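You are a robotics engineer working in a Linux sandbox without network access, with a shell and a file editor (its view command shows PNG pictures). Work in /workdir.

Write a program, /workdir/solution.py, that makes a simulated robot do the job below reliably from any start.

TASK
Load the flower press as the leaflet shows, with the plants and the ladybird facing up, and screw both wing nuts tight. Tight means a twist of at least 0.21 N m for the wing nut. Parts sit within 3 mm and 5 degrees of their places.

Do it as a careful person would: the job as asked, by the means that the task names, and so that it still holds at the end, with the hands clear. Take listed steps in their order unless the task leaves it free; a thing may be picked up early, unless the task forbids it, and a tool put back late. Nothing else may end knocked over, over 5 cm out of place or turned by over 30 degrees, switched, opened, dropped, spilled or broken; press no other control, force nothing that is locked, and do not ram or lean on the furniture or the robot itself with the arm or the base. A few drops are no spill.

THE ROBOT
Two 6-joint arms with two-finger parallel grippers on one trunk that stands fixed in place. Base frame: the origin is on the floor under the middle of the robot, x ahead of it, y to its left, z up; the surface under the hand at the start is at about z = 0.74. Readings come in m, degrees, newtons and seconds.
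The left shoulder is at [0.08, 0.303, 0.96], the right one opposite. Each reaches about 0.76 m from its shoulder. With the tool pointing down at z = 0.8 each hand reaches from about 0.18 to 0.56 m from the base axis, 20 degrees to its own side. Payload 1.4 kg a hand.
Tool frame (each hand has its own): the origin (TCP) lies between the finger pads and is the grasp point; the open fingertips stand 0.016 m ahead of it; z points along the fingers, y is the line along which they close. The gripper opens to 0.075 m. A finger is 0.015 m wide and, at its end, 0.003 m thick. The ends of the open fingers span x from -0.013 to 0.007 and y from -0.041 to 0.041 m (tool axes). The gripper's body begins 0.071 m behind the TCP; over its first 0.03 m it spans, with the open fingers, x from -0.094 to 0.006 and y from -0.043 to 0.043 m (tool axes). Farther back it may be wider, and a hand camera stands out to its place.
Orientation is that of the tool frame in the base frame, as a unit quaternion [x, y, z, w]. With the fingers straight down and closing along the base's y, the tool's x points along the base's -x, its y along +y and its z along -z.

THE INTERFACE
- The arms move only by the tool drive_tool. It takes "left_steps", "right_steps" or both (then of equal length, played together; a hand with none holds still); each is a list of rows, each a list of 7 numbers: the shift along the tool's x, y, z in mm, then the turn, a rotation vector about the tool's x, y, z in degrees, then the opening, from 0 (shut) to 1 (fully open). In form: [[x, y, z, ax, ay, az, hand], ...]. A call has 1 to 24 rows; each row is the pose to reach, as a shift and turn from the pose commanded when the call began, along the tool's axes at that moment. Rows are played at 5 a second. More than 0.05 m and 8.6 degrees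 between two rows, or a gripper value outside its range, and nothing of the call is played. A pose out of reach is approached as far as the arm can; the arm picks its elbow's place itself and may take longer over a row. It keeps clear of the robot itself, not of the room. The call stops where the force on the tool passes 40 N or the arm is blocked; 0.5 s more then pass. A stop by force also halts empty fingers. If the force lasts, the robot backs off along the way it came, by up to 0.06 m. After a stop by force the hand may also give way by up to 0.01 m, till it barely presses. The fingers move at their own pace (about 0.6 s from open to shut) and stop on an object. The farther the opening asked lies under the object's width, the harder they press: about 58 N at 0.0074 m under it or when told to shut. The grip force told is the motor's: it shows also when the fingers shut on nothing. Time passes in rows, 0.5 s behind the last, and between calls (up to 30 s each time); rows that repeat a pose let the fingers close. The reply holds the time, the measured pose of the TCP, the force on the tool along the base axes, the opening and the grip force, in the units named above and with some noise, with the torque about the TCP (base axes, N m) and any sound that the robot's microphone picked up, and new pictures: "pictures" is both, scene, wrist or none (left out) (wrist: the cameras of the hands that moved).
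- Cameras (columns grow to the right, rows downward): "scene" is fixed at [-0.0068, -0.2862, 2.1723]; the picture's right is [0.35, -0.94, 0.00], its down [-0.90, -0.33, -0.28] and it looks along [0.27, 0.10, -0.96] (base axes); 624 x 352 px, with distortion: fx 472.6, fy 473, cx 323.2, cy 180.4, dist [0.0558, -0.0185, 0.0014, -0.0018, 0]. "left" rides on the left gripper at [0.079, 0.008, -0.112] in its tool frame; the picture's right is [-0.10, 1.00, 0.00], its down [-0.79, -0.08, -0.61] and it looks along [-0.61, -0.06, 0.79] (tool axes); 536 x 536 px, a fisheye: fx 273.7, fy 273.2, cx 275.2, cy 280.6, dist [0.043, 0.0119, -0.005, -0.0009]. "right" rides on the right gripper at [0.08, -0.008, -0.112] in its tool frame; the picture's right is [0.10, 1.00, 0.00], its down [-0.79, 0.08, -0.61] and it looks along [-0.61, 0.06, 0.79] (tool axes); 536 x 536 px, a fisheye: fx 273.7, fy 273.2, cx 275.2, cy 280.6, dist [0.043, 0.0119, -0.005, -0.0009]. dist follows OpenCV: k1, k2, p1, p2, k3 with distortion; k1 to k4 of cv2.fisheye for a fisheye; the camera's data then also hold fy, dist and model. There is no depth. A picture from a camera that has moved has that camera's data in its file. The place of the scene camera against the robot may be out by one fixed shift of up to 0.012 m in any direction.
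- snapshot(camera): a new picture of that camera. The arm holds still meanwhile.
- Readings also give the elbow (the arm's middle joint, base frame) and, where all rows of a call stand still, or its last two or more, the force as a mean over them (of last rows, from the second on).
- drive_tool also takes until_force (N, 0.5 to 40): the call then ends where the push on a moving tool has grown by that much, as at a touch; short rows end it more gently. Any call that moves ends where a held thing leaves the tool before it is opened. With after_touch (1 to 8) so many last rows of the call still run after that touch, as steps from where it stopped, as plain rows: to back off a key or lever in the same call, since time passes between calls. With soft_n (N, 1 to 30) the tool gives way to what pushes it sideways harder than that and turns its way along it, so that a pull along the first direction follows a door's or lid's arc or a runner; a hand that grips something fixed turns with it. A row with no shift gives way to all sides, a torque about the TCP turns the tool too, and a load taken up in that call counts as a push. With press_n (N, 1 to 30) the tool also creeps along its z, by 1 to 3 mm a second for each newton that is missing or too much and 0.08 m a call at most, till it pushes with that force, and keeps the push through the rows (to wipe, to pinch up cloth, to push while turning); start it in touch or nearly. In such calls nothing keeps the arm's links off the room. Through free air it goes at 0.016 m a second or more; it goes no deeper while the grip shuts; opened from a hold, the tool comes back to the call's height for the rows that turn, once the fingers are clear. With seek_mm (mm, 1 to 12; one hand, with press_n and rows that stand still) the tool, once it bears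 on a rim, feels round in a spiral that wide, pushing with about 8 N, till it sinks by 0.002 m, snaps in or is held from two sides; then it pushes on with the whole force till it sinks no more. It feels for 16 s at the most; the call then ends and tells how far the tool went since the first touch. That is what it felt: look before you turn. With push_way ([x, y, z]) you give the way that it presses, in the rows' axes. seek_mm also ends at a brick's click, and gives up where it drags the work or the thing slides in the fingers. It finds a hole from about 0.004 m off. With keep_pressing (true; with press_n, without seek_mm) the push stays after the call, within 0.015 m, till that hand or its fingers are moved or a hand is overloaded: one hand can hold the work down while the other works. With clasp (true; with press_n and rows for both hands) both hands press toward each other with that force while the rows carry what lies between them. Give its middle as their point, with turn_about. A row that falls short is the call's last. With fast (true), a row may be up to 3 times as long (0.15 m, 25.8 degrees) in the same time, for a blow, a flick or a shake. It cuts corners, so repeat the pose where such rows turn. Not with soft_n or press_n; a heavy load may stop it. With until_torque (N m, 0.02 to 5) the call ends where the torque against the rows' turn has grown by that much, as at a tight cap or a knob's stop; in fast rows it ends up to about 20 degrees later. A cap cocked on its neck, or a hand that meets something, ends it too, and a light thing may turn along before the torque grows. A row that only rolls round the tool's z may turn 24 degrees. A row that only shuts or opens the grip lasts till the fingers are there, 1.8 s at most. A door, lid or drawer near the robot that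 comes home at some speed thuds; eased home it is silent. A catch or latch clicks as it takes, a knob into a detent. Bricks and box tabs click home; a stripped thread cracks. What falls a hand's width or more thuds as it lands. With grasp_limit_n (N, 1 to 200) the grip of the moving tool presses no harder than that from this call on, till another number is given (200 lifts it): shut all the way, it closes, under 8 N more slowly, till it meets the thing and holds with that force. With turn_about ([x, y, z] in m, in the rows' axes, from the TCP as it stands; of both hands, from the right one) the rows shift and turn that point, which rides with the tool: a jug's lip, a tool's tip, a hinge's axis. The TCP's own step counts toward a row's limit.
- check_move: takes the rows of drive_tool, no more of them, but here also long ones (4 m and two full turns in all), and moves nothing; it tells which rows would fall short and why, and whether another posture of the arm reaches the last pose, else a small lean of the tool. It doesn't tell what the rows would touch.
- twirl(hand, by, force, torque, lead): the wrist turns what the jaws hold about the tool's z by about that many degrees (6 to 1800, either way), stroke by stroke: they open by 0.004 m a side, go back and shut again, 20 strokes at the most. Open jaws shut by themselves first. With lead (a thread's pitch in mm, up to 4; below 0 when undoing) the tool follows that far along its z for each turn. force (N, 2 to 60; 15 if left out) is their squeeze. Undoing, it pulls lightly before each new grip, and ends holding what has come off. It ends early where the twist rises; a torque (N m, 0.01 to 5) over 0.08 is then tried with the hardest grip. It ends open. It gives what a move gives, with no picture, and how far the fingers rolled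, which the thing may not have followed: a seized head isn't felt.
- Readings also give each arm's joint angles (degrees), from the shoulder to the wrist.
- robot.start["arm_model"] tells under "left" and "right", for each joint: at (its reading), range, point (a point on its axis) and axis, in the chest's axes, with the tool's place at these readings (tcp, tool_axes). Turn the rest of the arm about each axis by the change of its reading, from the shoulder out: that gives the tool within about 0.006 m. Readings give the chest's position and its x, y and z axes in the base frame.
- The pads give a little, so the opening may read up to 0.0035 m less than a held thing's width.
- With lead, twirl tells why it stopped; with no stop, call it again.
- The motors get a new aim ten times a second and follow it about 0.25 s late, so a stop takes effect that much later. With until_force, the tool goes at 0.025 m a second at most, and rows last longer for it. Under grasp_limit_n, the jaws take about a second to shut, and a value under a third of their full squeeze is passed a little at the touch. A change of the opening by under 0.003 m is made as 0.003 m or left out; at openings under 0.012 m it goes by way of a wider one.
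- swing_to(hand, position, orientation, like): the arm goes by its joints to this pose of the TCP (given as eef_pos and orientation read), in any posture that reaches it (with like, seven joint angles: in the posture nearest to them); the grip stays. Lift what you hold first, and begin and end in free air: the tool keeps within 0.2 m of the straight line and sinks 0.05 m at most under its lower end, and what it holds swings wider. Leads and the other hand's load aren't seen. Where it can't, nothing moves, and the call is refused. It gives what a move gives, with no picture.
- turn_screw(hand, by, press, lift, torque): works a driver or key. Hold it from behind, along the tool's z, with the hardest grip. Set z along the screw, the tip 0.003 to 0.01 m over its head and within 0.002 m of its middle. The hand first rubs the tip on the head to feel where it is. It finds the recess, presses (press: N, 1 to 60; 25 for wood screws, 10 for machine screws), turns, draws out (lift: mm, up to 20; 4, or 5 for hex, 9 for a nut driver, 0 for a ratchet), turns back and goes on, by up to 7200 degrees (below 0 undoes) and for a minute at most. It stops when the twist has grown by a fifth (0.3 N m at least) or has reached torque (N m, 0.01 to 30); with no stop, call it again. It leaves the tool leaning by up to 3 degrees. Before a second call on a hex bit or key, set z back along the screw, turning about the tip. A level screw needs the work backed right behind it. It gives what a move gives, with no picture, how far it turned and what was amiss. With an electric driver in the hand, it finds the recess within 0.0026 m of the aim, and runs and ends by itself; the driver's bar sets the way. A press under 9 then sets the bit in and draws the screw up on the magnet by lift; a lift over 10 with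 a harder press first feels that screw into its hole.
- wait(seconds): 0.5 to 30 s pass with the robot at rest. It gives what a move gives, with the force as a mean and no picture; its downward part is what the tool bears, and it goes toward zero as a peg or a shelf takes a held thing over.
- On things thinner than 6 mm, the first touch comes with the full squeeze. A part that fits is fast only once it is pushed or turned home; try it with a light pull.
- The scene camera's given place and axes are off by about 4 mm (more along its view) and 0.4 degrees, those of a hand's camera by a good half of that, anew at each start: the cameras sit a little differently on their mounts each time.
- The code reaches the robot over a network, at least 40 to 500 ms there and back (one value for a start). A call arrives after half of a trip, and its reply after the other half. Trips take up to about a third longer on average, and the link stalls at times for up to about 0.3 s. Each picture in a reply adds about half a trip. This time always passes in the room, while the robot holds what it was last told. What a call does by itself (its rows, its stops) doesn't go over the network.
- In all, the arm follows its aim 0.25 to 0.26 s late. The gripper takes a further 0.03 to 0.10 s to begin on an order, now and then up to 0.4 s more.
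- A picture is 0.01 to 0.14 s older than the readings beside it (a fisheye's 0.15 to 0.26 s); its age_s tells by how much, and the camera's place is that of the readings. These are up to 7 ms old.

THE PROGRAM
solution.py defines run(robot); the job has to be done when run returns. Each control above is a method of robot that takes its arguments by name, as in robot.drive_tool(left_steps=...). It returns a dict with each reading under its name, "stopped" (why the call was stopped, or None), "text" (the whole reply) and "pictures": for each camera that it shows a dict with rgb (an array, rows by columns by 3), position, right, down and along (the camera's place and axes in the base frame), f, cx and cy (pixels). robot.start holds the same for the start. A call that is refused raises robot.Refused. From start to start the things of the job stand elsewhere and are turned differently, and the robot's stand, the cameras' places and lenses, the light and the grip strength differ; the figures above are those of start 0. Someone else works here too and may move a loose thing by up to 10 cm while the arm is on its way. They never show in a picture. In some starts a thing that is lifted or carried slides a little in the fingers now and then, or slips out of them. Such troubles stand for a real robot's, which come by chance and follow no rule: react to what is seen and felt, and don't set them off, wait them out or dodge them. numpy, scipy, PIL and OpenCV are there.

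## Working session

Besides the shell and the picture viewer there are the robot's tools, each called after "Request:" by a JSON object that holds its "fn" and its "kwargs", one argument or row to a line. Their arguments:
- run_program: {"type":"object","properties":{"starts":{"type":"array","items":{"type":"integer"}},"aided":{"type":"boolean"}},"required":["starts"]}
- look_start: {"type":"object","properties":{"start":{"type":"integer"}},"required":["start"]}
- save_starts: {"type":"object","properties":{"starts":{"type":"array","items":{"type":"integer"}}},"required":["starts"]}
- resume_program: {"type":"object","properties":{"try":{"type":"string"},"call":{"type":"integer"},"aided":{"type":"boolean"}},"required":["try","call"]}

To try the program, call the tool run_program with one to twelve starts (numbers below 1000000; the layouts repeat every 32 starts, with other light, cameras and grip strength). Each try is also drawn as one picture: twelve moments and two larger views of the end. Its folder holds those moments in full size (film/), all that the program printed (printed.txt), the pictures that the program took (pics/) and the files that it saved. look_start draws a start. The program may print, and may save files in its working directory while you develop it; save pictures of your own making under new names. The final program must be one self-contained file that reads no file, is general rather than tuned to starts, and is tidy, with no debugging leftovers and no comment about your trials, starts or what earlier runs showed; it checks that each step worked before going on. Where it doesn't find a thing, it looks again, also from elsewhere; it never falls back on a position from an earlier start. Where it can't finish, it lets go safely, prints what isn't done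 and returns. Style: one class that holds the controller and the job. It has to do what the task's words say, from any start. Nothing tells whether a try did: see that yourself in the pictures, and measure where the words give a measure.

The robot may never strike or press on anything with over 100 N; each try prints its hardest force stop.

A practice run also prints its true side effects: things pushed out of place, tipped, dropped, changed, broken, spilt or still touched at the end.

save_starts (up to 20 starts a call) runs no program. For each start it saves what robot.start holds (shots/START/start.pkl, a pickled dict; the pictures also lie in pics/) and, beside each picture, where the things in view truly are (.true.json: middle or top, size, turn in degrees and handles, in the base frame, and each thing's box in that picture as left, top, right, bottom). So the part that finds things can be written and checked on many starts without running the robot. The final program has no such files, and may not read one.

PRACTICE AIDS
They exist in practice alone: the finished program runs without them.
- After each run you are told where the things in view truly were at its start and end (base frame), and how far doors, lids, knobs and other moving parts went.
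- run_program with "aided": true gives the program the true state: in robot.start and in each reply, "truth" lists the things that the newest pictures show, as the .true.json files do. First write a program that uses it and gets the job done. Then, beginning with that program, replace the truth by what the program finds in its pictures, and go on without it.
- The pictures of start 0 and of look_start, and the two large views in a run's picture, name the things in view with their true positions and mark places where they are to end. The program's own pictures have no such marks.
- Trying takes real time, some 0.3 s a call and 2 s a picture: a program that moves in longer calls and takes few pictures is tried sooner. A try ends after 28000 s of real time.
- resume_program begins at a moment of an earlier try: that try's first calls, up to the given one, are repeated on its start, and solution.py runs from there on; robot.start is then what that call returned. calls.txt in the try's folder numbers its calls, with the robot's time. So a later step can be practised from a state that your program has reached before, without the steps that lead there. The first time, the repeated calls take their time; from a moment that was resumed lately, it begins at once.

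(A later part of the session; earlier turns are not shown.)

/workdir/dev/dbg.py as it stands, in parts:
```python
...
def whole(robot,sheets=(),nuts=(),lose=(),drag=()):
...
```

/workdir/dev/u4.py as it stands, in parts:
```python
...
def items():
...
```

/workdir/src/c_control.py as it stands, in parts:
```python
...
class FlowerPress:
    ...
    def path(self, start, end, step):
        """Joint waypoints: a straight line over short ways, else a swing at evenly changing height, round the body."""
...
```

```bash
cd /workdir; cat > dev/x3.py <<'E'
import glob,cv2,numpy as np,os
R={}
for d in sorted(glob.glob('runs/0[3-5]*_start*')):
    s=int(d.split('start')[1].split('_')[0])
    f=sorted(glob.glob(d+'/pics/*right.png'))[1:4]
    if len(f)<3: continue
    ims=[cv2.imread(x)[80:280,120:420] for x in f]
    R[s]=(np.mean([np.median(i) for i in ims]),np.mean([(i.max(2)>248).mean() for i in ims]),d)
L=sorted(R.items(),key=lambda k:-k[1][1])
print(len(L))
for s,v in L[:12]: print(s,'%.0f %.3f'%v[:2],v[2])
L=sorted(R.items(),key=lambda k:k[1][0])
print([(s,round(v[0])) for s,v in L[:6]],[(s,round(v[0])) for s,v in L[-8:]])
E
python dev/x3.py; df -h /workdir | tail -1
```

```text
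94
286 173 0.083 runs/052_start286
272 152 0.020 runs/051_start272
101 139 0.008 runs/038_start101
269 132 0.007 runs/050_start269
80 141 0.003 runs/037_start80
86 112 0.002 runs/037_start86
283 112 0.000 runs/052_start283
306 100 0.000 runs/052_start306
128 122 0.000 runs/042_start128
273 108 0.000 runs/051_start273
211 108 0.000 runs/044_start211
218 109 0.000 runs/049_start218
[(261, 85), (217, 85), (279, 87), (278, 89), (216, 89), (84, 90)] [(292, 126), (188, 130), (266, 130), (269, 132), (101, 139), (80, 141), (272, 152), (286, 173)]
/dev/vda        252G   12G   70G  15% /
```

```bash
cd /workdir; cat > solution.py <<'E'
import sys;sys.path.insert(0,'/workdir/dev')
from dbg import *
def run(robot): whole(robot,lose=(28,29))
E
```

```text
(no output)
```

Request:
{"fn": "run_program", "kwargs": {
  "starts": [286,316,317,318,319,320,321,322,323,324,325,326],
  "aided": true
}}

```text
start 286: the program ran to its end; ended at 1198 s after 479 calls; force stops 0; side effects: none; picture: runs/053_start286/film.png
truly, at the start (base frame, m): flower press base middle [0.412, -0.27, 0.762], turned 102.0 degrees; daisy blotter middle [0.435, -0.032, 0.753], turned -107.0 degrees; corrugated card middle [0.461, -0.49, 0.754], turned -77.0 degrees; fern blotter middle [0.548, -0.471, 0.753], turned -77.0 degrees; corrugated card middle [0.349, -0.005, 0.754], turned -107.0 degrees; ladybird board middle [0.521, -0.059, 0.756], turned -107.0 degrees; wing nut middle [0.324, -0.594, 0.747], turned 128.0 degrees; wing nut middle [0.307, -0.167, 0.747], turned -4.0 degrees; stubby screwdriver middle [0.283, 0.271, 0.792], turned 86.0 degrees; cross screw middle [0.283, 0.33, 0.752], turned 110.0 degrees; cross screw middle [0.283, 0.37, 0.752], turned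 90.0 degrees; fittings stand middle [0.283, 0.379, 0.758], turned -90.0 degrees; name plate middle [0.283, 0.475, 0.762], turned -90.0 degrees; dinosaur stand middle [0.414, 0.42, 0.748], turned -90.0 degrees; orange rib middle [0.428, 0.185, 0.793], turned 0.0 degrees; tail spike piece middle [0.382, 0.185, 0.768], turned 0.0 degrees
truly, at the end (base frame, m): flower press base middle [0.399, -0.276, 0.762], turned 93.0 degrees; daisy blotter middle [0.399, -0.277, 0.755], turned -87.0 degrees; corrugated card middle [0.399, -0.277, 0.759], turned -87.0 degrees; fern blotter middle [0.399, -0.276, 0.762], turned -87.0 degrees; corrugated card middle [0.399, -0.276, 0.766], turned -87.0 degrees; ladybird board middle [0.398, -0.277, 0.772], turned -87.0 degrees; wing nut middle [0.403, -0.344, 0.786], turned 5.0 degrees; wing nut middle [0.395, -0.208, 0.786], turned 174.0 degrees; stubby screwdriver middle [0.283, 0.271, 0.792], turned 86.0 degrees; cross screw middle [0.283, 0.33, 0.752], turned 110.0 degrees; cross screw middle [0.283, 0.37, 0.752], turned 90.0 degrees; fittings stand middle [0.283, 0.379, 0.758], turned -90.0 degrees; name plate middle [0.283, 0.475, 0.762], turned -90.0 degrees; dinosaur stand middle [0.414, 0.42, 0.748], turned -90.0 degrees; orange rib middle [0.428, 0.185, 0.793], turned 0.0 degrees; tail spike piece middle [0.382, 0.185, 0.768], turned 0.0 degrees
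The press is loaded; its wing nuts bore 0.30 and 0.28 N m.
5 479 92 1449 s

start 316: the program ran to its end; ended at 1941 s after 726 calls; force stops 0; side effects: none; picture: runs/053_start316/film.png
truly, at the start (base frame, m): flower press base middle [0.425, -0.262, 0.762], turned -134.0 degrees; daisy blotter middle [0.443, -0.061, 0.753], turned -99.0 degrees; corrugated card middle [0.396, -0.476, 0.754], turned -89.0 degrees; fern blotter middle [0.486, -0.474, 0.753], turned -89.0 degrees; corrugated card middle [0.354, -0.047, 0.754], turned -99.0 degrees; ladybird board middle [0.531, -0.075, 0.756], turned -99.0 degrees; wing nut middle [0.327, -0.392, 0.747], turned 71.0 degrees; wing nut middle [0.387, -0.601, 0.747], turned -152.0 degrees; stubby screwdriver middle [0.283, 0.271, 0.792], turned 86.0 degrees; cross screw middle [0.283, 0.33, 0.752], turned 110.0 degrees; cross screw middle [0.283, 0.37, 0.752], turned 90.0 degrees; fittings stand middle [0.283, 0.379, 0.758], turned -90.0 degrees; name plate middle [0.283, 0.475, 0.762], turned -90.0 degrees; dinosaur stand middle [0.414, 0.42, 0.748], turned -90.0 degrees; orange rib middle [0.428, 0.185, 0.793], turned 0.0 degrees; tail spike piece middle [0.382, 0.185, 0.768], turned 0.0 degrees
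truly, at the end (base frame, m): flower press base middle [0.432, -0.257, 0.762], turned -134.0 degrees; daisy blotter middle [0.431, -0.257, 0.755], turned -134.0 degrees; corrugated card middle [0.431, -0.257, 0.759], turned 46.0 degrees; fern blotter middle [0.431, -0.257, 0.762], turned -134.0 degrees; corrugated card middle [0.431, -0.257, 0.766], turned -134.0 degrees; ladybird board middle [0.43, -0.257, 0.772], turned -134.0 degrees; wing nut middle [0.479, -0.208, 0.786], turned 173.0 degrees; wing nut middle [0.385, -0.306, 0.786], turned -14.0 degrees; stubby screwdriver middle [0.283, 0.271, 0.792], turned 86.0 degrees; cross screw middle [0.283, 0.33, 0.752], turned 110.0 degrees; cross screw middle [0.283, 0.37, 0.752], turned 90.0 degrees; fittings stand middle [0.283, 0.379, 0.758], turned -90.0 degrees; name plate middle [0.283, 0.475, 0.762], turned -90.0 degrees; dinosaur stand middle [0.414, 0.42, 0.748], turned -90.0 degrees; orange rib middle [0.428, 0.185, 0.793], turned 0.0 degrees; tail spike piece middle [0.382, 0.185, 0.768], turned 0.0 degrees
The press is loaded; its wing nuts bore 0.28 and 0.30 N m.
5 726 140 2355 s

start 317: the program ran to its end; ended at 1252 s after 509 calls; force stops 0; side effects: none; picture: runs/053_start317/film.png
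truly, at the start (base frame, m): flower press base middle [0.422, -0.359, 0.762], turned -90.0 degrees; daisy blotter middle [0.529, -0.049, 0.753], turned -86.0 degrees; corrugated card middle [0.52, -0.463, 0.754], turned -92.0 degrees; fern blotter middle [0.61, -0.467, 0.753], turned -92.0 degrees; corrugated card middle [0.439, -0.055, 0.754], turned -86.0 degrees; ladybird board middle [0.619, -0.043, 0.756], turned -86.0 degrees; wing nut middle [0.444, -0.22, 0.747], turned 114.0 degrees; wing nut middle [0.566, -0.273, 0.747], turned 171.0 degrees; stubby screwdriver middle [0.333, 0.271, 0.792], turned 86.0 degrees; cross screw middle [0.333, 0.33, 0.752], turned 110.0 degrees; cross screw middle [0.333, 0.37, 0.752], turned 90.0 degrees; fittings stand middle [0.333, 0.379, 0.758], turned -90.0 degrees; name plate middle [0.333, 0.475, 0.762], turned -90.0 degrees; dinosaur stand middle [0.464, 0.42, 0.748], turned -90.0 degrees; tail spike piece middle [0.432, 0.185, 0.768], turned 0.0 degrees; orange rib middle [0.478, 0.185, 0.793], turned 0.0 degrees
truly, at the end (base frame, m): flower press base middle [0.404, -0.359, 0.762], turned -95.0 degrees; daisy blotter middle [0.405, -0.359, 0.755], turned -95.0 degrees; corrugated card middle [0.404, -0.359, 0.759], turned -95.0 degrees; fern blotter middle [0.405, -0.36, 0.762], turned -95.0 degrees; corrugated card middle [0.404, -0.36, 0.766], turned -95.0 degrees; ladybird board middle [0.404, -0.36, 0.772], turned -95.0 degrees; wing nut middle [0.41, -0.291, 0.786], turned 161.0 degrees; wing nut middle [0.399, -0.427, 0.786], turned 161.0 degrees; stubby screwdriver middle [0.333, 0.271, 0.792], turned 86.0 degrees; cross screw middle [0.333, 0.33, 0.752], turned 110.0 degrees; cross screw middle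 [0.333, 0.37, 0.752], turned 90.0 degrees; fittings stand middle [0.333, 0.379, 0.758], turned -90.0 degrees; name plate middle [0.333, 0.475, 0.762], turned -90.0 degrees; dinosaur stand middle [0.464, 0.42, 0.748], turned -90.0 degrees; tail spike piece middle [0.432, 0.185, 0.768], turned 0.0 degrees; orange rib middle [0.478, 0.185, 0.793], turned 0.0 degrees
The press is loaded; its wing nuts bore 0.28 and 0.28 N m.
5 509 94 1492 s

start 318: the program ran to its end; ended at 1061 s after 451 calls; force stops 0; side effects: none; picture: runs/053_start318/film.png
truly, at the start (base frame, m): flower press base middle [0.412, -0.27, 0.762], turned 102.0 degrees; daisy blotter middle [0.435, -0.032, 0.753], turned -107.0 degrees; corrugated card middle [0.461, -0.49, 0.754], turned -77.0 degrees; fern blotter middle [0.548, -0.471, 0.753], turned -77.0 degrees; corrugated card middle [0.349, -0.005, 0.754], turned -107.0 degrees; ladybird board middle [0.521, -0.059, 0.756], turned -107.0 degrees; wing nut middle [0.324, -0.594, 0.747], turned 128.0 degrees; wing nut middle [0.307, -0.167, 0.747], turned -4.0 degrees; stubby screwdriver middle [0.283, 0.271, 0.792], turned 86.0 degrees; cross screw middle [0.283, 0.33, 0.752], turned 110.0 degrees; cross screw middle [0.283, 0.37, 0.752], turned 90.0 degrees; fittings stand middle [0.283, 0.379, 0.758], turned -90.0 degrees; name plate middle [0.283, 0.475, 0.762], turned -90.0 degrees; dinosaur stand middle [0.414, 0.42, 0.748], turned -90.0 degrees; orange rib middle [0.428, 0.185, 0.793], turned 0.0 degrees; tail spike piece middle [0.382, 0.185, 0.768], turned 0.0 degrees
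truly, at the end (base frame, m): flower press base middle [0.414, -0.279, 0.762], turned 91.0 degrees; daisy blotter middle [0.415, -0.279, 0.755], turned -89.0 degrees; corrugated card middle [0.414, -0.279, 0.759], turned -89.0 degrees; fern blotter middle [0.414, -0.279, 0.762], turned -89.0 degrees; corrugated card middle [0.415, -0.279, 0.766], turned -89.0 degrees; ladybird board middle [0.414, -0.279, 0.772], turned -89.0 degrees; wing nut middle [0.416, -0.347, 0.786], turned 148.0 degrees; wing nut middle [0.413, -0.211, 0.786], turned 41.0 degrees; stubby screwdriver middle [0.283, 0.271, 0.792], turned 86.0 degrees; cross screw middle [0.283, 0.33, 0.752], turned 110.0 degrees; cross screw middle [0.283, 0.37, 0.752], turned 90.0 degrees; fittings stand middle [0.283, 0.379, 0.758], turned -90.0 degrees; name plate middle [0.283, 0.475, 0.762], turned -90.0 degrees; dinosaur stand middle [0.414, 0.42, 0.748], turned -90.0 degrees; orange rib middle [0.428, 0.185, 0.793], turned 0.0 degrees; tail spike piece middle [0.382, 0.185, 0.768], turned 0.0 degrees
The press is loaded; its wing nuts bore 0.27 and 0.28 N m.
5 451 85 1384 s

start 319: the program ran to its end; ended at 1673 s after 701 calls; force stops 0; side effects: none; picture: runs/053_start319/film.png
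truly, at the start (base frame, m): flower press base middle [0.574, -0.288, 0.762], turned -178.0 degrees; daisy blotter middle [0.599, -0.022, 0.753], turned -65.0 degrees; corrugated card middle [0.542, -0.522, 0.754], turned -85.0 degrees; fern blotter middle [0.632, -0.515, 0.753], turned -85.0 degrees; corrugated card middle [0.517, -0.06, 0.754], turned -65.0 degrees; ladybird board middle [0.68, 0.017, 0.756], turned -65.0 degrees; wing nut middle [0.42, -0.139, 0.747], turned 179.0 degrees; wing nut middle [0.566, -0.379, 0.747], turned -77.0 degrees; stubby screwdriver middle [0.383, 0.271, 0.792], turned 86.0 degrees; cross screw middle [0.383, 0.37, 0.752], turned 90.0 degrees; cross screw middle [0.383, 0.33, 0.752], turned 110.0 degrees; fittings stand middle [0.383, 0.379, 0.758], turned -90.0 degrees; name plate middle [0.383, 0.475, 0.762], turned -90.0 degrees; dinosaur stand middle [0.514, 0.42, 0.748], turned -90.0 degrees; tail spike piece middle [0.482, 0.185, 0.768], turned 0.0 degrees; orange rib middle [0.528, 0.185, 0.793], turned 0.0 degrees
truly, at the end (base frame, m): flower press base middle [0.554, -0.291, 0.762], turned -180.0 degrees; daisy blotter middle [0.555, -0.291, 0.755], turned 0.0 degrees; corrugated card middle [0.555, -0.291, 0.759], turned 0.0 degrees; fern blotter middle [0.555, -0.291, 0.762], turned 0.0 degrees; corrugated card middle [0.555, -0.291, 0.766], turned -180.0 degrees; ladybird board middle [0.554, -0.29, 0.772], turned 0.0 degrees; wing nut middle [0.622, -0.291, 0.786], turned 152.0 degrees; wing nut middle [0.486, -0.291, 0.786], turned 147.0 degrees; stubby screwdriver middle [0.383, 0.271, 0.792], turned 86.0 degrees; cross screw middle [0.383, 0.37, 0.752], turned 90.0 degrees; cross screw middle [0.383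, 0.33, 0.752], turned 110.0 degrees; fittings stand middle [0.383, 0.379, 0.758], turned -90.0 degrees; name plate middle [0.383, 0.475, 0.762], turned -90.0 degrees; dinosaur stand middle [0.514, 0.42, 0.748], turned -90.0 degrees; tail spike piece middle [0.482, 0.185, 0.768], turned 0.0 degrees; orange rib middle [0.528, 0.185, 0.793], turned 0.0 degrees
The press is loaded; its wing nuts bore 0.26 and 0.26 N m.
5 701 122 2097 s

start 320: the program ran to its end; ended at 1114 s after 467 calls; force stops 0; side effects: none; picture: runs/053_start320/film.png
truly, at the start (base frame, m): flower press base middle [0.423, -0.284, 0.762], turned 166.0 degrees; daisy blotter middle [0.424, -0.038, 0.753], turned -100.0 degrees; corrugated card middle [0.411, -0.466, 0.754], turned -79.0 degrees; fern blotter middle [0.5, -0.449, 0.753], turned -79.0 degrees; corrugated card middle [0.335, -0.022, 0.754], turned -100.0 degrees; ladybird board middle [0.512, -0.053, 0.756], turned -100.0 degrees; wing nut middle [0.588, -0.134, 0.747], turned -91.0 degrees; wing nut middle [0.302, -0.557, 0.747], turned -14.0 degrees; stubby screwdriver middle [0.283, 0.271, 0.792], turned 86.0 degrees; cross screw middle [0.283, 0.33, 0.752], turned 110.0 degrees; cross screw middle [0.283, 0.37, 0.752], turned 90.0 degrees; fittings stand middle [0.283, 0.379, 0.758], turned -90.0 degrees; name plate middle [0.283, 0.475, 0.762], turned -90.0 degrees; dinosaur stand middle [0.414, 0.42, 0.748], turned -90.0 degrees; orange rib middle [0.428, 0.185, 0.793], turned 0.0 degrees; tail spike piece middle [0.382, 0.185, 0.768], turned 0.0 degrees
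truly, at the end (base frame, m): flower press base middle [0.408, -0.292, 0.762], turned 164.0 degrees; daisy blotter middle [0.409, -0.292, 0.755], turned 164.0 degrees; corrugated card middle [0.409, -0.292, 0.759], turned -16.0 degrees; fern blotter middle [0.409, -0.293, 0.762], turned 164.0 degrees; corrugated card middle [0.409, -0.293, 0.766], turned 164.0 degrees; ladybird board middle [0.409, -0.291, 0.772], turned 164.0 degrees; wing nut middle [0.473, -0.311, 0.786], turned 162.0 degrees; wing nut middle [0.343, -0.273, 0.786], turned 169.0 degrees; stubby screwdriver middle [0.283, 0.271, 0.792], turned 86.0 degrees; cross screw middle [0.283, 0.33, 0.752], turned 110.0 degrees; cross screw middle [0.283, 0.37, 0.752], turned 90.0 degrees; fittings stand middle [0.283, 0.379, 0.758], turned -90.0 degrees; name plate middle [0.283, 0.475, 0.762], turned -90.0 degrees; dinosaur stand middle [0.414, 0.42, 0.748], turned -90.0 degrees; orange rib middle [0.428, 0.185, 0.793], turned 0.0 degrees; tail spike piece middle [0.382, 0.185, 0.768], turned 0.0 degrees
The press is loaded; its wing nuts bore 0.29 and 0.28 N m.
5 467 90 1425 s

start 321: the program ran to its end; ended at 1241 s after 541 calls; force stops 0; side effects: none; picture: runs/053_start321/film.png
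truly, at the start (base frame, m): flower press base middle [0.491, -0.281, 0.762], turned 7.0 degrees; daisy blotter middle [0.457, -0.022, 0.753], turned -82.0 degrees; corrugated card middle [0.394, -0.514, 0.754], turned -94.0 degrees; fern blotter middle [0.484, -0.519, 0.753], turned -94.0 degrees; corrugated card middle [0.367, -0.034, 0.754], turned -82.0 degrees; ladybird board middle [0.546, -0.009, 0.756], turned -82.0 degrees; wing nut middle [0.285, -0.207, 0.747], turned 81.0 degrees; wing nut middle [0.3, -0.582, 0.747], turned -177.0 degrees; drying rest middle [0.457, -0.022, 0.746], turned -82.0 degrees; orange rib middle [0.378, 0.185, 0.793], turned 0.0 degrees; tail spike piece middle [0.332, 0.185, 0.768], turned 0.0 degrees; short leg frame middle [0.424, 0.185, 0.786], turned 0.0 degrees; slotted stand middle [0.378, 0.185, 0.747], turned -90.0 degrees; stubby screwdriver middle [0.233, 0.271, 0.792], turned 86.0 degrees; drying rest middle [0.439, -0.516, 0.746], turned -94.0 degrees; fittings stand middle [0.233, 0.379, 0.758], turned -90.0 degrees
truly, at the end (base frame, m): flower press base middle [0.478, -0.269, 0.762], turned -6.0 degrees; daisy blotter middle [0.478, -0.269, 0.755], turned 175.0 degrees; corrugated card middle [0.478, -0.269, 0.759], turned -5.0 degrees; fern blotter middle [0.478, -0.268, 0.762], turned 175.0 degrees; corrugated card middle [0.478, -0.268, 0.766], turned 175.0 degrees; ladybird board middle [0.478, -0.27, 0.772], turned 175.0 degrees; wing nut middle [0.41, -0.262, 0.786], turned 157.0 degrees; wing nut middle [0.546, -0.275, 0.786], turned 147.0 degrees; stubby screwdriver middle [0.233, 0.271, 0.792], turned 86.0 degrees; fittings stand middle [0.233, 0.379, 0.758], turned -90.0 degrees; dinosaur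 stand middle [0.364, 0.42, 0.748], turned -90.0 degrees; name plate middle [0.233, 0.475, 0.762], turned -90.0 degrees; orange rib middle [0.378, 0.185, 0.793], turned 0.0 degrees; dinosaur backbone middle [0.493, 0.406, 0.792], turned -90.0 degrees; tail spike piece middle [0.332, 0.185, 0.768], turned 0.0 degrees; short leg frame middle [0.424, 0.185, 0.786], turned 0.0 degrees
The press is loaded; its wing nuts bore 0.28 and 0.26 N m.
5 541 99 1572 s

start 322: the program ran to its end; ended at 1382 s after 544 calls; force stops 0; side effects: none; picture: runs/053_start322/film.png
truly, at the start (base frame, m): flower press base middle [0.5, -0.248, 0.762], turned -87.0 degrees; daisy blotter middle [0.52, -0.045, 0.753], turned -106.0 degrees; corrugated card middle [0.537, -0.483, 0.754], turned -92.0 degrees; fern blotter middle [0.626, -0.485, 0.753], turned -92.0 degrees; corrugated card middle [0.433, -0.02, 0.754], turned -106.0 degrees; ladybird board middle [0.606, -0.07, 0.756], turned -106.0 degrees; wing nut middle [0.441, -0.483, 0.747], turned -164.0 degrees; wing nut middle [0.603, -0.313, 0.747], turned -94.0 degrees; stubby screwdriver middle [0.333, 0.271, 0.792], turned 86.0 degrees; cross screw middle [0.333, 0.33, 0.752], turned 110.0 degrees; cross screw middle [0.333, 0.37, 0.752], turned 90.0 degrees; fittings stand middle [0.333, 0.379, 0.758], turned -90.0 degrees; name plate middle [0.333, 0.475, 0.762], turned -90.0 degrees; dinosaur stand middle [0.464, 0.42, 0.748], turned -90.0 degrees; tail spike piece middle [0.432, 0.185, 0.768], turned 0.0 degrees; orange rib middle [0.478, 0.185, 0.793], turned 0.0 degrees
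truly, at the end (base frame, m): flower press base middle [0.479, -0.26, 0.762], turned -88.0 degrees; daisy blotter middle [0.479, -0.259, 0.755], turned -89.0 degrees; corrugated card middle [0.478, -0.259, 0.759], turned -89.0 degrees; fern blotter middle [0.479, -0.26, 0.762], turned -89.0 degrees; corrugated card middle [0.479, -0.26, 0.766], turned -89.0 degrees; ladybird board middle [0.478, -0.26, 0.772], turned -89.0 degrees; wing nut middle [0.481, -0.328, 0.786], turned 158.0 degrees; wing nut middle [0.477, -0.192, 0.786], turned 132.0 degrees; stubby screwdriver middle [0.333, 0.271, 0.792], turned 86.0 degrees; cross screw middle [0.333, 0.33, 0.752], turned 110.0 degrees; cross screw middle [0.333, 0.37, 0.752], turned 90.0 degrees; fittings stand middle [0.333, 0.379, 0.758], turned -90.0 degrees; name plate middle [0.333, 0.475, 0.762], turned -90.0 degrees; dinosaur stand middle [0.464, 0.42, 0.748], turned -90.0 degrees; tail spike piece middle [0.432, 0.185, 0.768], turned 0.0 degrees; orange rib middle [0.478, 0.185, 0.793], turned 0.0 degrees
The press is loaded; its wing nuts bore 0.29 and 0.27 N m.
5 544 92 1693 s

start 323: the program ran to its end; ended at 1201 s after 474 calls; force stops 0; side effects: none; picture: runs/053_start323/film.png
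truly, at the start (base frame, m): flower press base middle [0.38, -0.314, 0.762], turned -177.0 degrees; daisy blotter middle [0.394, -0.047, 0.753], turned -102.0 degrees; corrugated card middle [0.422, -0.453, 0.754], turned -108.0 degrees; fern blotter middle [0.508, -0.481, 0.753], turned -108.0 degrees; corrugated card middle [0.306, -0.028, 0.754], turned -102.0 degrees; ladybird board middle [0.481, -0.066, 0.756], turned -102.0 degrees; wing nut middle [0.431, -0.233, 0.747], turned 138.0 degrees; wing nut middle [0.51, -0.228, 0.747], turned 115.0 degrees; drying rest middle [0.394, -0.047, 0.746], turned -102.0 degrees; orange rib middle [0.378, 0.185, 0.793], turned 0.0 degrees; tail spike piece middle [0.332, 0.185, 0.768], turned 0.0 degrees; drying rest middle [0.465, -0.467, 0.746], turned -108.0 degrees; short leg frame middle [0.424, 0.185, 0.786], turned 0.0 degrees; slotted stand middle [0.378, 0.185, 0.747], turned -90.0 degrees; stubby screwdriver middle [0.233, 0.271, 0.792], turned 86.0 degrees; fittings stand middle [0.233, 0.379, 0.758], turned -90.0 degrees
truly, at the end (base frame, m): flower press base middle [0.388, -0.309, 0.762], turned -178.0 degrees; daisy blotter middle [0.387, -0.309, 0.755], turned -178.0 degrees; corrugated card middle [0.387, -0.309, 0.759], turned 2.0 degrees; fern blotter middle [0.387, -0.31, 0.762], turned -179.0 degrees; corrugated card middle [0.387, -0.309, 0.766], turned -179.0 degrees; ladybird board middle [0.387, -0.31, 0.772], turned -178.0 degrees; wing nut middle [0.456, -0.308, 0.786], turned 161.0 degrees; wing nut middle [0.32, -0.311, 0.786], turned -3.0 degrees; stubby screwdriver middle [0.233, 0.271, 0.792], turned 86.0 degrees; fittings stand middle [0.233, 0.379, 0.758], turned -90.0 degrees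; dinosaur stand middle [0.364, 0.42, 0.748], turned -90.0 degrees; name plate middle [0.233, 0.475, 0.762], turned -90.0 degrees; orange rib middle [0.378, 0.185, 0.793], turned 0.0 degrees; dinosaur backbone middle [0.493, 0.406, 0.792], turned -90.0 degrees; drying rest middle [0.465, -0.467, 0.746], turned -108.0 degrees; tail spike piece middle [0.332, 0.185, 0.768], turned 0.0 degrees
The press is loaded; its wing nuts bore 0.27 and 0.27 N m.
5 474 88 1574 s

start 324: the program ran to its end; ended at 1347 s after 588 calls; force stops 0; side effects: none; picture: runs/053_start324/film.png
truly, at the start (base frame, m): flower press base middle [0.327, -0.314, 0.762], turned 72.0 degrees; daisy blotter middle [0.406, -0.033, 0.753], turned -73.0 degrees; corrugated card middle [0.406, -0.516, 0.754], turned -83.0 degrees; fern blotter middle [0.496, -0.505, 0.753], turned -83.0 degrees; corrugated card middle [0.32, -0.059, 0.754], turned -73.0 degrees; ladybird board middle [0.492, -0.007, 0.756], turned -73.0 degrees; wing nut middle [0.534, -0.22, 0.747], turned 94.0 degrees; wing nut middle [0.507, -0.347, 0.747], turned 172.0 degrees; drying rest middle [0.406, -0.033, 0.746], turned -73.0 degrees; orange rib middle [0.378, 0.185, 0.793], turned 0.0 degrees; tail spike piece middle [0.332, 0.185, 0.768], turned 0.0 degrees; short leg frame middle [0.424, 0.185, 0.786], turned 0.0 degrees; slotted stand middle [0.378, 0.185, 0.747], turned -90.0 degrees; stubby screwdriver middle [0.233, 0.271, 0.792], turned 86.0 degrees; drying rest middle [0.451, -0.51, 0.746], turned -83.0 degrees; radio middle [-0.2, -0.748, 0.896], turned 180.0 degrees
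truly, at the end (base frame, m): flower press base middle [0.329, -0.314, 0.762], turned 77.0 degrees; daisy blotter middle [0.329, -0.313, 0.755], turned -103.0 degrees; corrugated card middle [0.329, -0.314, 0.759], turned -102.0 degrees; fern blotter middle [0.329, -0.315, 0.762], turned -102.0 degrees; corrugated card middle [0.328, -0.314, 0.766], turned -103.0 degrees; ladybird board middle [0.328, -0.314, 0.772], turned -103.0 degrees; wing nut middle [0.313, -0.381, 0.786], turned -55.0 degrees; wing nut middle [0.344, -0.248, 0.786], turned -176.0 degrees; stubby screwdriver middle [0.233, 0.271, 0.792], turned 86.0 degrees; fittings stand middle [0.233, 0.379, 0.758], turned -90.0 degrees; dinosaur stand middle [0.364, 0.42, 0.748], turned -90.0 degrees; name plate middle [0.233, 0.475, 0.762], turned -90.0 degrees; orange rib middle [0.378, 0.185, 0.793], turned 0.0 degrees; dinosaur backbone middle [0.493, 0.406, 0.792], turned -90.0 degrees; tail spike piece middle [0.332, 0.185, 0.768], turned 0.0 degrees; drying rest middle [0.45, -0.511, 0.746], turned -83.0 degrees
The press is loaded; its wing nuts bore 0.27 and 0.27 N m.
5 588 109 1689 s

start 325: the program ran to its end; ended at 1148 s after 506 calls; force stops 0; side effects: none; picture: runs/053_start325/film.png
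truly, at the start (base frame, m): flower press base middle [0.511, -0.285, 0.762], turned -132.0 degrees; daisy blotter middle [0.497, -0.066, 0.753], turned -79.0 degrees; corrugated card middle [0.519, -0.529, 0.754], turned -60.0 degrees; fern blotter middle [0.597, -0.484, 0.753], turned -60.0 degrees; corrugated card middle [0.409, -0.084, 0.754], turned -79.0 degrees; ladybird board middle [0.585, -0.049, 0.756], turned -79.0 degrees; wing nut middle [0.373, -0.35, 0.747], turned -8.0 degrees; wing nut middle [0.413, -0.529, 0.747], turned 87.0 degrees; stubby screwdriver middle [0.333, 0.271, 0.792], turned 86.0 degrees; cross screw middle [0.333, 0.33, 0.752], turned 110.0 degrees; cross screw middle [0.333, 0.37, 0.752], turned 90.0 degrees; fittings stand middle [0.333, 0.379, 0.758], turned -90.0 degrees; name plate middle [0.333, 0.475, 0.762], turned -90.0 degrees; dinosaur stand middle [0.464, 0.42, 0.748], turned -90.0 degrees; tail spike piece middle [0.432, 0.185, 0.768], turned 0.0 degrees; orange rib middle [0.478, 0.185, 0.793], turned 0.0 degrees
truly, at the end (base frame, m): flower press base middle [0.499, -0.286, 0.762], turned -134.0 degrees; daisy blotter middle [0.499, -0.287, 0.755], turned -134.0 degrees; corrugated card middle [0.499, -0.287, 0.759], turned 46.0 degrees; fern blotter middle [0.499, -0.287, 0.762], turned 46.0 degrees; corrugated card middle [0.5, -0.286, 0.766], turned 45.0 degrees; ladybird board middle [0.5, -0.286, 0.772], turned -135.0 degrees; wing nut middle [0.452, -0.335, 0.786], turned -22.0 degrees; wing nut middle [0.547, -0.237, 0.786], turned -2.0 degrees; stubby screwdriver middle [0.333, 0.271, 0.792], turned 86.0 degrees; cross screw middle [0.333, 0.33, 0.752], turned 110.0 degrees; cross screw middle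 [0.333, 0.37, 0.752], turned 90.0 degrees; fittings stand middle [0.333, 0.379, 0.758], turned -90.0 degrees; name plate middle [0.333, 0.475, 0.762], turned -90.0 degrees; dinosaur stand middle [0.464, 0.42, 0.748], turned -90.0 degrees; tail spike piece middle [0.432, 0.185, 0.768], turned 0.0 degrees; orange rib middle [0.478, 0.185, 0.793], turned 0.0 degrees
The press is loaded; its wing nuts bore 0.27 and 0.27 N m.
5 506 86 1498 s

start 326: the program ran to its end; ended at 1212 s after 496 calls; force stops 0; side effects: none; picture: runs/053_start326/film.png
truly, at the start (base frame, m): flower press base middle [0.463, -0.321, 0.762], turned 12.0 degrees; daisy blotter middle [0.491, -0.039, 0.753], turned -100.0 degrees; corrugated card middle [0.529, -0.522, 0.754], turned -52.0 degrees; fern blotter middle [0.601, -0.467, 0.753], turned -52.0 degrees; corrugated card middle [0.402, -0.023, 0.754], turned -100.0 degrees; ladybird board middle [0.58, -0.055, 0.756], turned -100.0 degrees; wing nut middle [0.511, -0.195, 0.747], turned -81.0 degrees; wing nut middle [0.565, -0.231, 0.747], turned -41.0 degrees; stubby screwdriver middle [0.333, 0.271, 0.792], turned 86.0 degrees; cross screw middle [0.333, 0.33, 0.752], turned 110.0 degrees; cross screw middle [0.333, 0.37, 0.752], turned 90.0 degrees; fittings stand middle [0.333, 0.379, 0.758], turned -90.0 degrees; name plate middle [0.333, 0.475, 0.762], turned -90.0 degrees; dinosaur stand middle [0.464, 0.42, 0.748], turned -90.0 degrees; tail spike piece middle [0.432, 0.185, 0.768], turned 0.0 degrees; orange rib middle [0.478, 0.185, 0.793], turned 0.0 degrees
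truly, at the end (base frame, m): flower press base middle [0.453, -0.328, 0.762], turned 10.0 degrees; daisy blotter middle [0.452, -0.328, 0.755], turned -170.0 degrees; corrugated card middle [0.452, -0.328, 0.759], turned 10.0 degrees; fern blotter middle [0.452, -0.327, 0.762], turned 10.0 degrees; corrugated card middle [0.452, -0.328, 0.766], turned -170.0 degrees; ladybird board middle [0.452, -0.328, 0.772], turned -170.0 degrees; wing nut middle [0.386, -0.339, 0.786], turned 157.0 degrees; wing nut middle [0.52, -0.316, 0.786], turned 40.0 degrees; stubby screwdriver middle [0.333, 0.271, 0.792], turned 86.0 degrees; cross screw middle [0.333, 0.33, 0.752], turned 110.0 degrees; cross screw middle [0.333, 0.37, 0.752], turned 90.0 degrees; fittings stand middle [0.333, 0.379, 0.758], turned -90.0 degrees; name plate middle [0.333, 0.475, 0.762], turned -90.0 degrees; dinosaur stand middle [0.464, 0.42, 0.748], turned -90.0 degrees; tail spike piece middle [0.432, 0.185, 0.768], turned 0.0 degrees; orange rib middle [0.478, 0.185, 0.793], turned 0.0 degrees
The press is loaded; its wing nuts bore 0.27 and 0.28 N m.
5 496 86 1558 s
```

```bash
cd /workdir; for s in 316 317; do echo == $s; grep -n -A14 "LOSE" runs/053_start$s/log.txt | cut -c1-150; done; grep -c "^> pick_nut" runs/053_*/log.txt | tr '\n' ' '; grep -il "thud" runs/053_*/log.txt
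```

```text
== 316
99:   LOSE
100-< run_down 209 False
101-PIC 53 c 211 t555 base:T(0.98,1) B 425 -259 -134 TRUE dxy [-0.08 -0.08] foot -3 top 15 yaw 16.0 tilt 0 b-135.0
102-> pick_nut 211 (395.1 -611.1 746.7 | h-152.0 tilt 85.8 roll 0.0)  True
103-PIC 54 c 213 t562 base:N nut:T(0.93,91) B 425 -259 -134 TRUE dxy [-0.08 -0.08] foot -3 top 15 yaw 16.0 tilt 0 b-135.0
104-   low lean -30 miss 0.6 -1.3 3.2 
105-< pick_nut 223 True
106-PIC 55 c 225 t591 base:N nut:T(0.88,80) B 425 -259 -134 TRUE dxy [-0.08 -0.08] foot -3 top 15 yaw 16.0 tilt 0 b-135.0
107-   low lean 45 miss 2.4 -2.8 8.6 hand 0.4 14.1 s62
108-PIC 56 c 237 t615 base:N nut:T(0.95,80) B 425 -259 -134 TRUE dxy [-0.08 -0.08] foot -3 top 15 yaw 16.0 tilt 0 b-135.0
109-< put_nut_down 237 None
110-> pick_nut 237 (350.4 -585.6 749.9 | h-97.1 tilt 118.9 roll 1.2)  True
111-PIC 57 c 240 t626 base:N nut:T(0.93,87) B 425 -259 -134 TRUE dxy [-0.08 -0.08] foot -3 top 15 yaw 16.0 tilt 0 b-135.0
112-   low lean -40 miss 0.5 -2.0 3.6 
113-< pick_nut 247 True
== 317
98:   LOSE
99-< run_down 227 False
100-PIC 50 c 229 t518 base:T(0.98,1) B 422 -359 -91 TRUE dxy [ 0.00  0.00] foot -3 top 15 yaw 8.0 tilt 0 b-90.0
101-> return_to_nut 229 nut
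102-PIC 51 c 233 t526 base:T(0.98,1) nut:T(0.97,80) B 422 -359 -91 TRUE dxy [ 0.00  0.00] foot -3 top 15 yaw 8.0 tilt 0 b-90.0
103-PIC 52 c 235 t534 base:T(0.97,1) nut:T(1.00,76) B 422 -358 -91 n-b -0.7 1.9 -3.1 tilt 1 miss -1.6 -5.2 32.8 TRUE dxy [ 0.00  0.00] foot -3 top 15 
104-PIC 53 c 238 t540 base:T(0.95,2) nut:T(1.00,73) B 421 -358 -91 n-b -0.8 1.8 -3.1 tilt 1 miss 1.4 -0.9 5.5 TRUE dxy [ 0.00  0.00] foot -3 top 15 ya
105-< return_to_nut 238 True
106-> run_down 238 nut
107-PIC 54 c 240 t543 base:T(0.96,1) nut:T(1.00,74) B 421 -358 -91 n-b -1.0 1.7 -3.3 tilt 1 miss -0.0 -0.4 4.3 TRUE dxy [ 0.00  0.00] foot -3 top 15 y
108-   twist 0.07 Fz 17 h 97.6 z 801.2
109-< turn_nut 244 True
110-PIC 55 c 246 t561 base:T(0.95,1) nut:T(1.00,75) B 421 -359 -91 n-b -0.8 1.5 -3.7 tilt 1 miss 1.7 2.0 6.0 TRUE dxy [ 0.00  0.00] foot -3 top 15 yaw
111-   twist 0.09 Fz 17 h 98.4 z 801.3
112-< turn_nut 251 True
runs/053_start286/log.txt:4 runs/053_start316/log.txt:10 runs/053_start317/log.txt:6 runs/053_start318/log.txt:4 runs/053_start319/log.txt:4 runs/053_start320/log.txt:5 runs/053_start321/log.txt:4 runs/053_start322/log.txt:4 runs/053_start323/log.txt:6 runs/053_start324/log.txt:5 runs/053_start325/log.txt:4 runs/053_start326/log.txt:4 
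```

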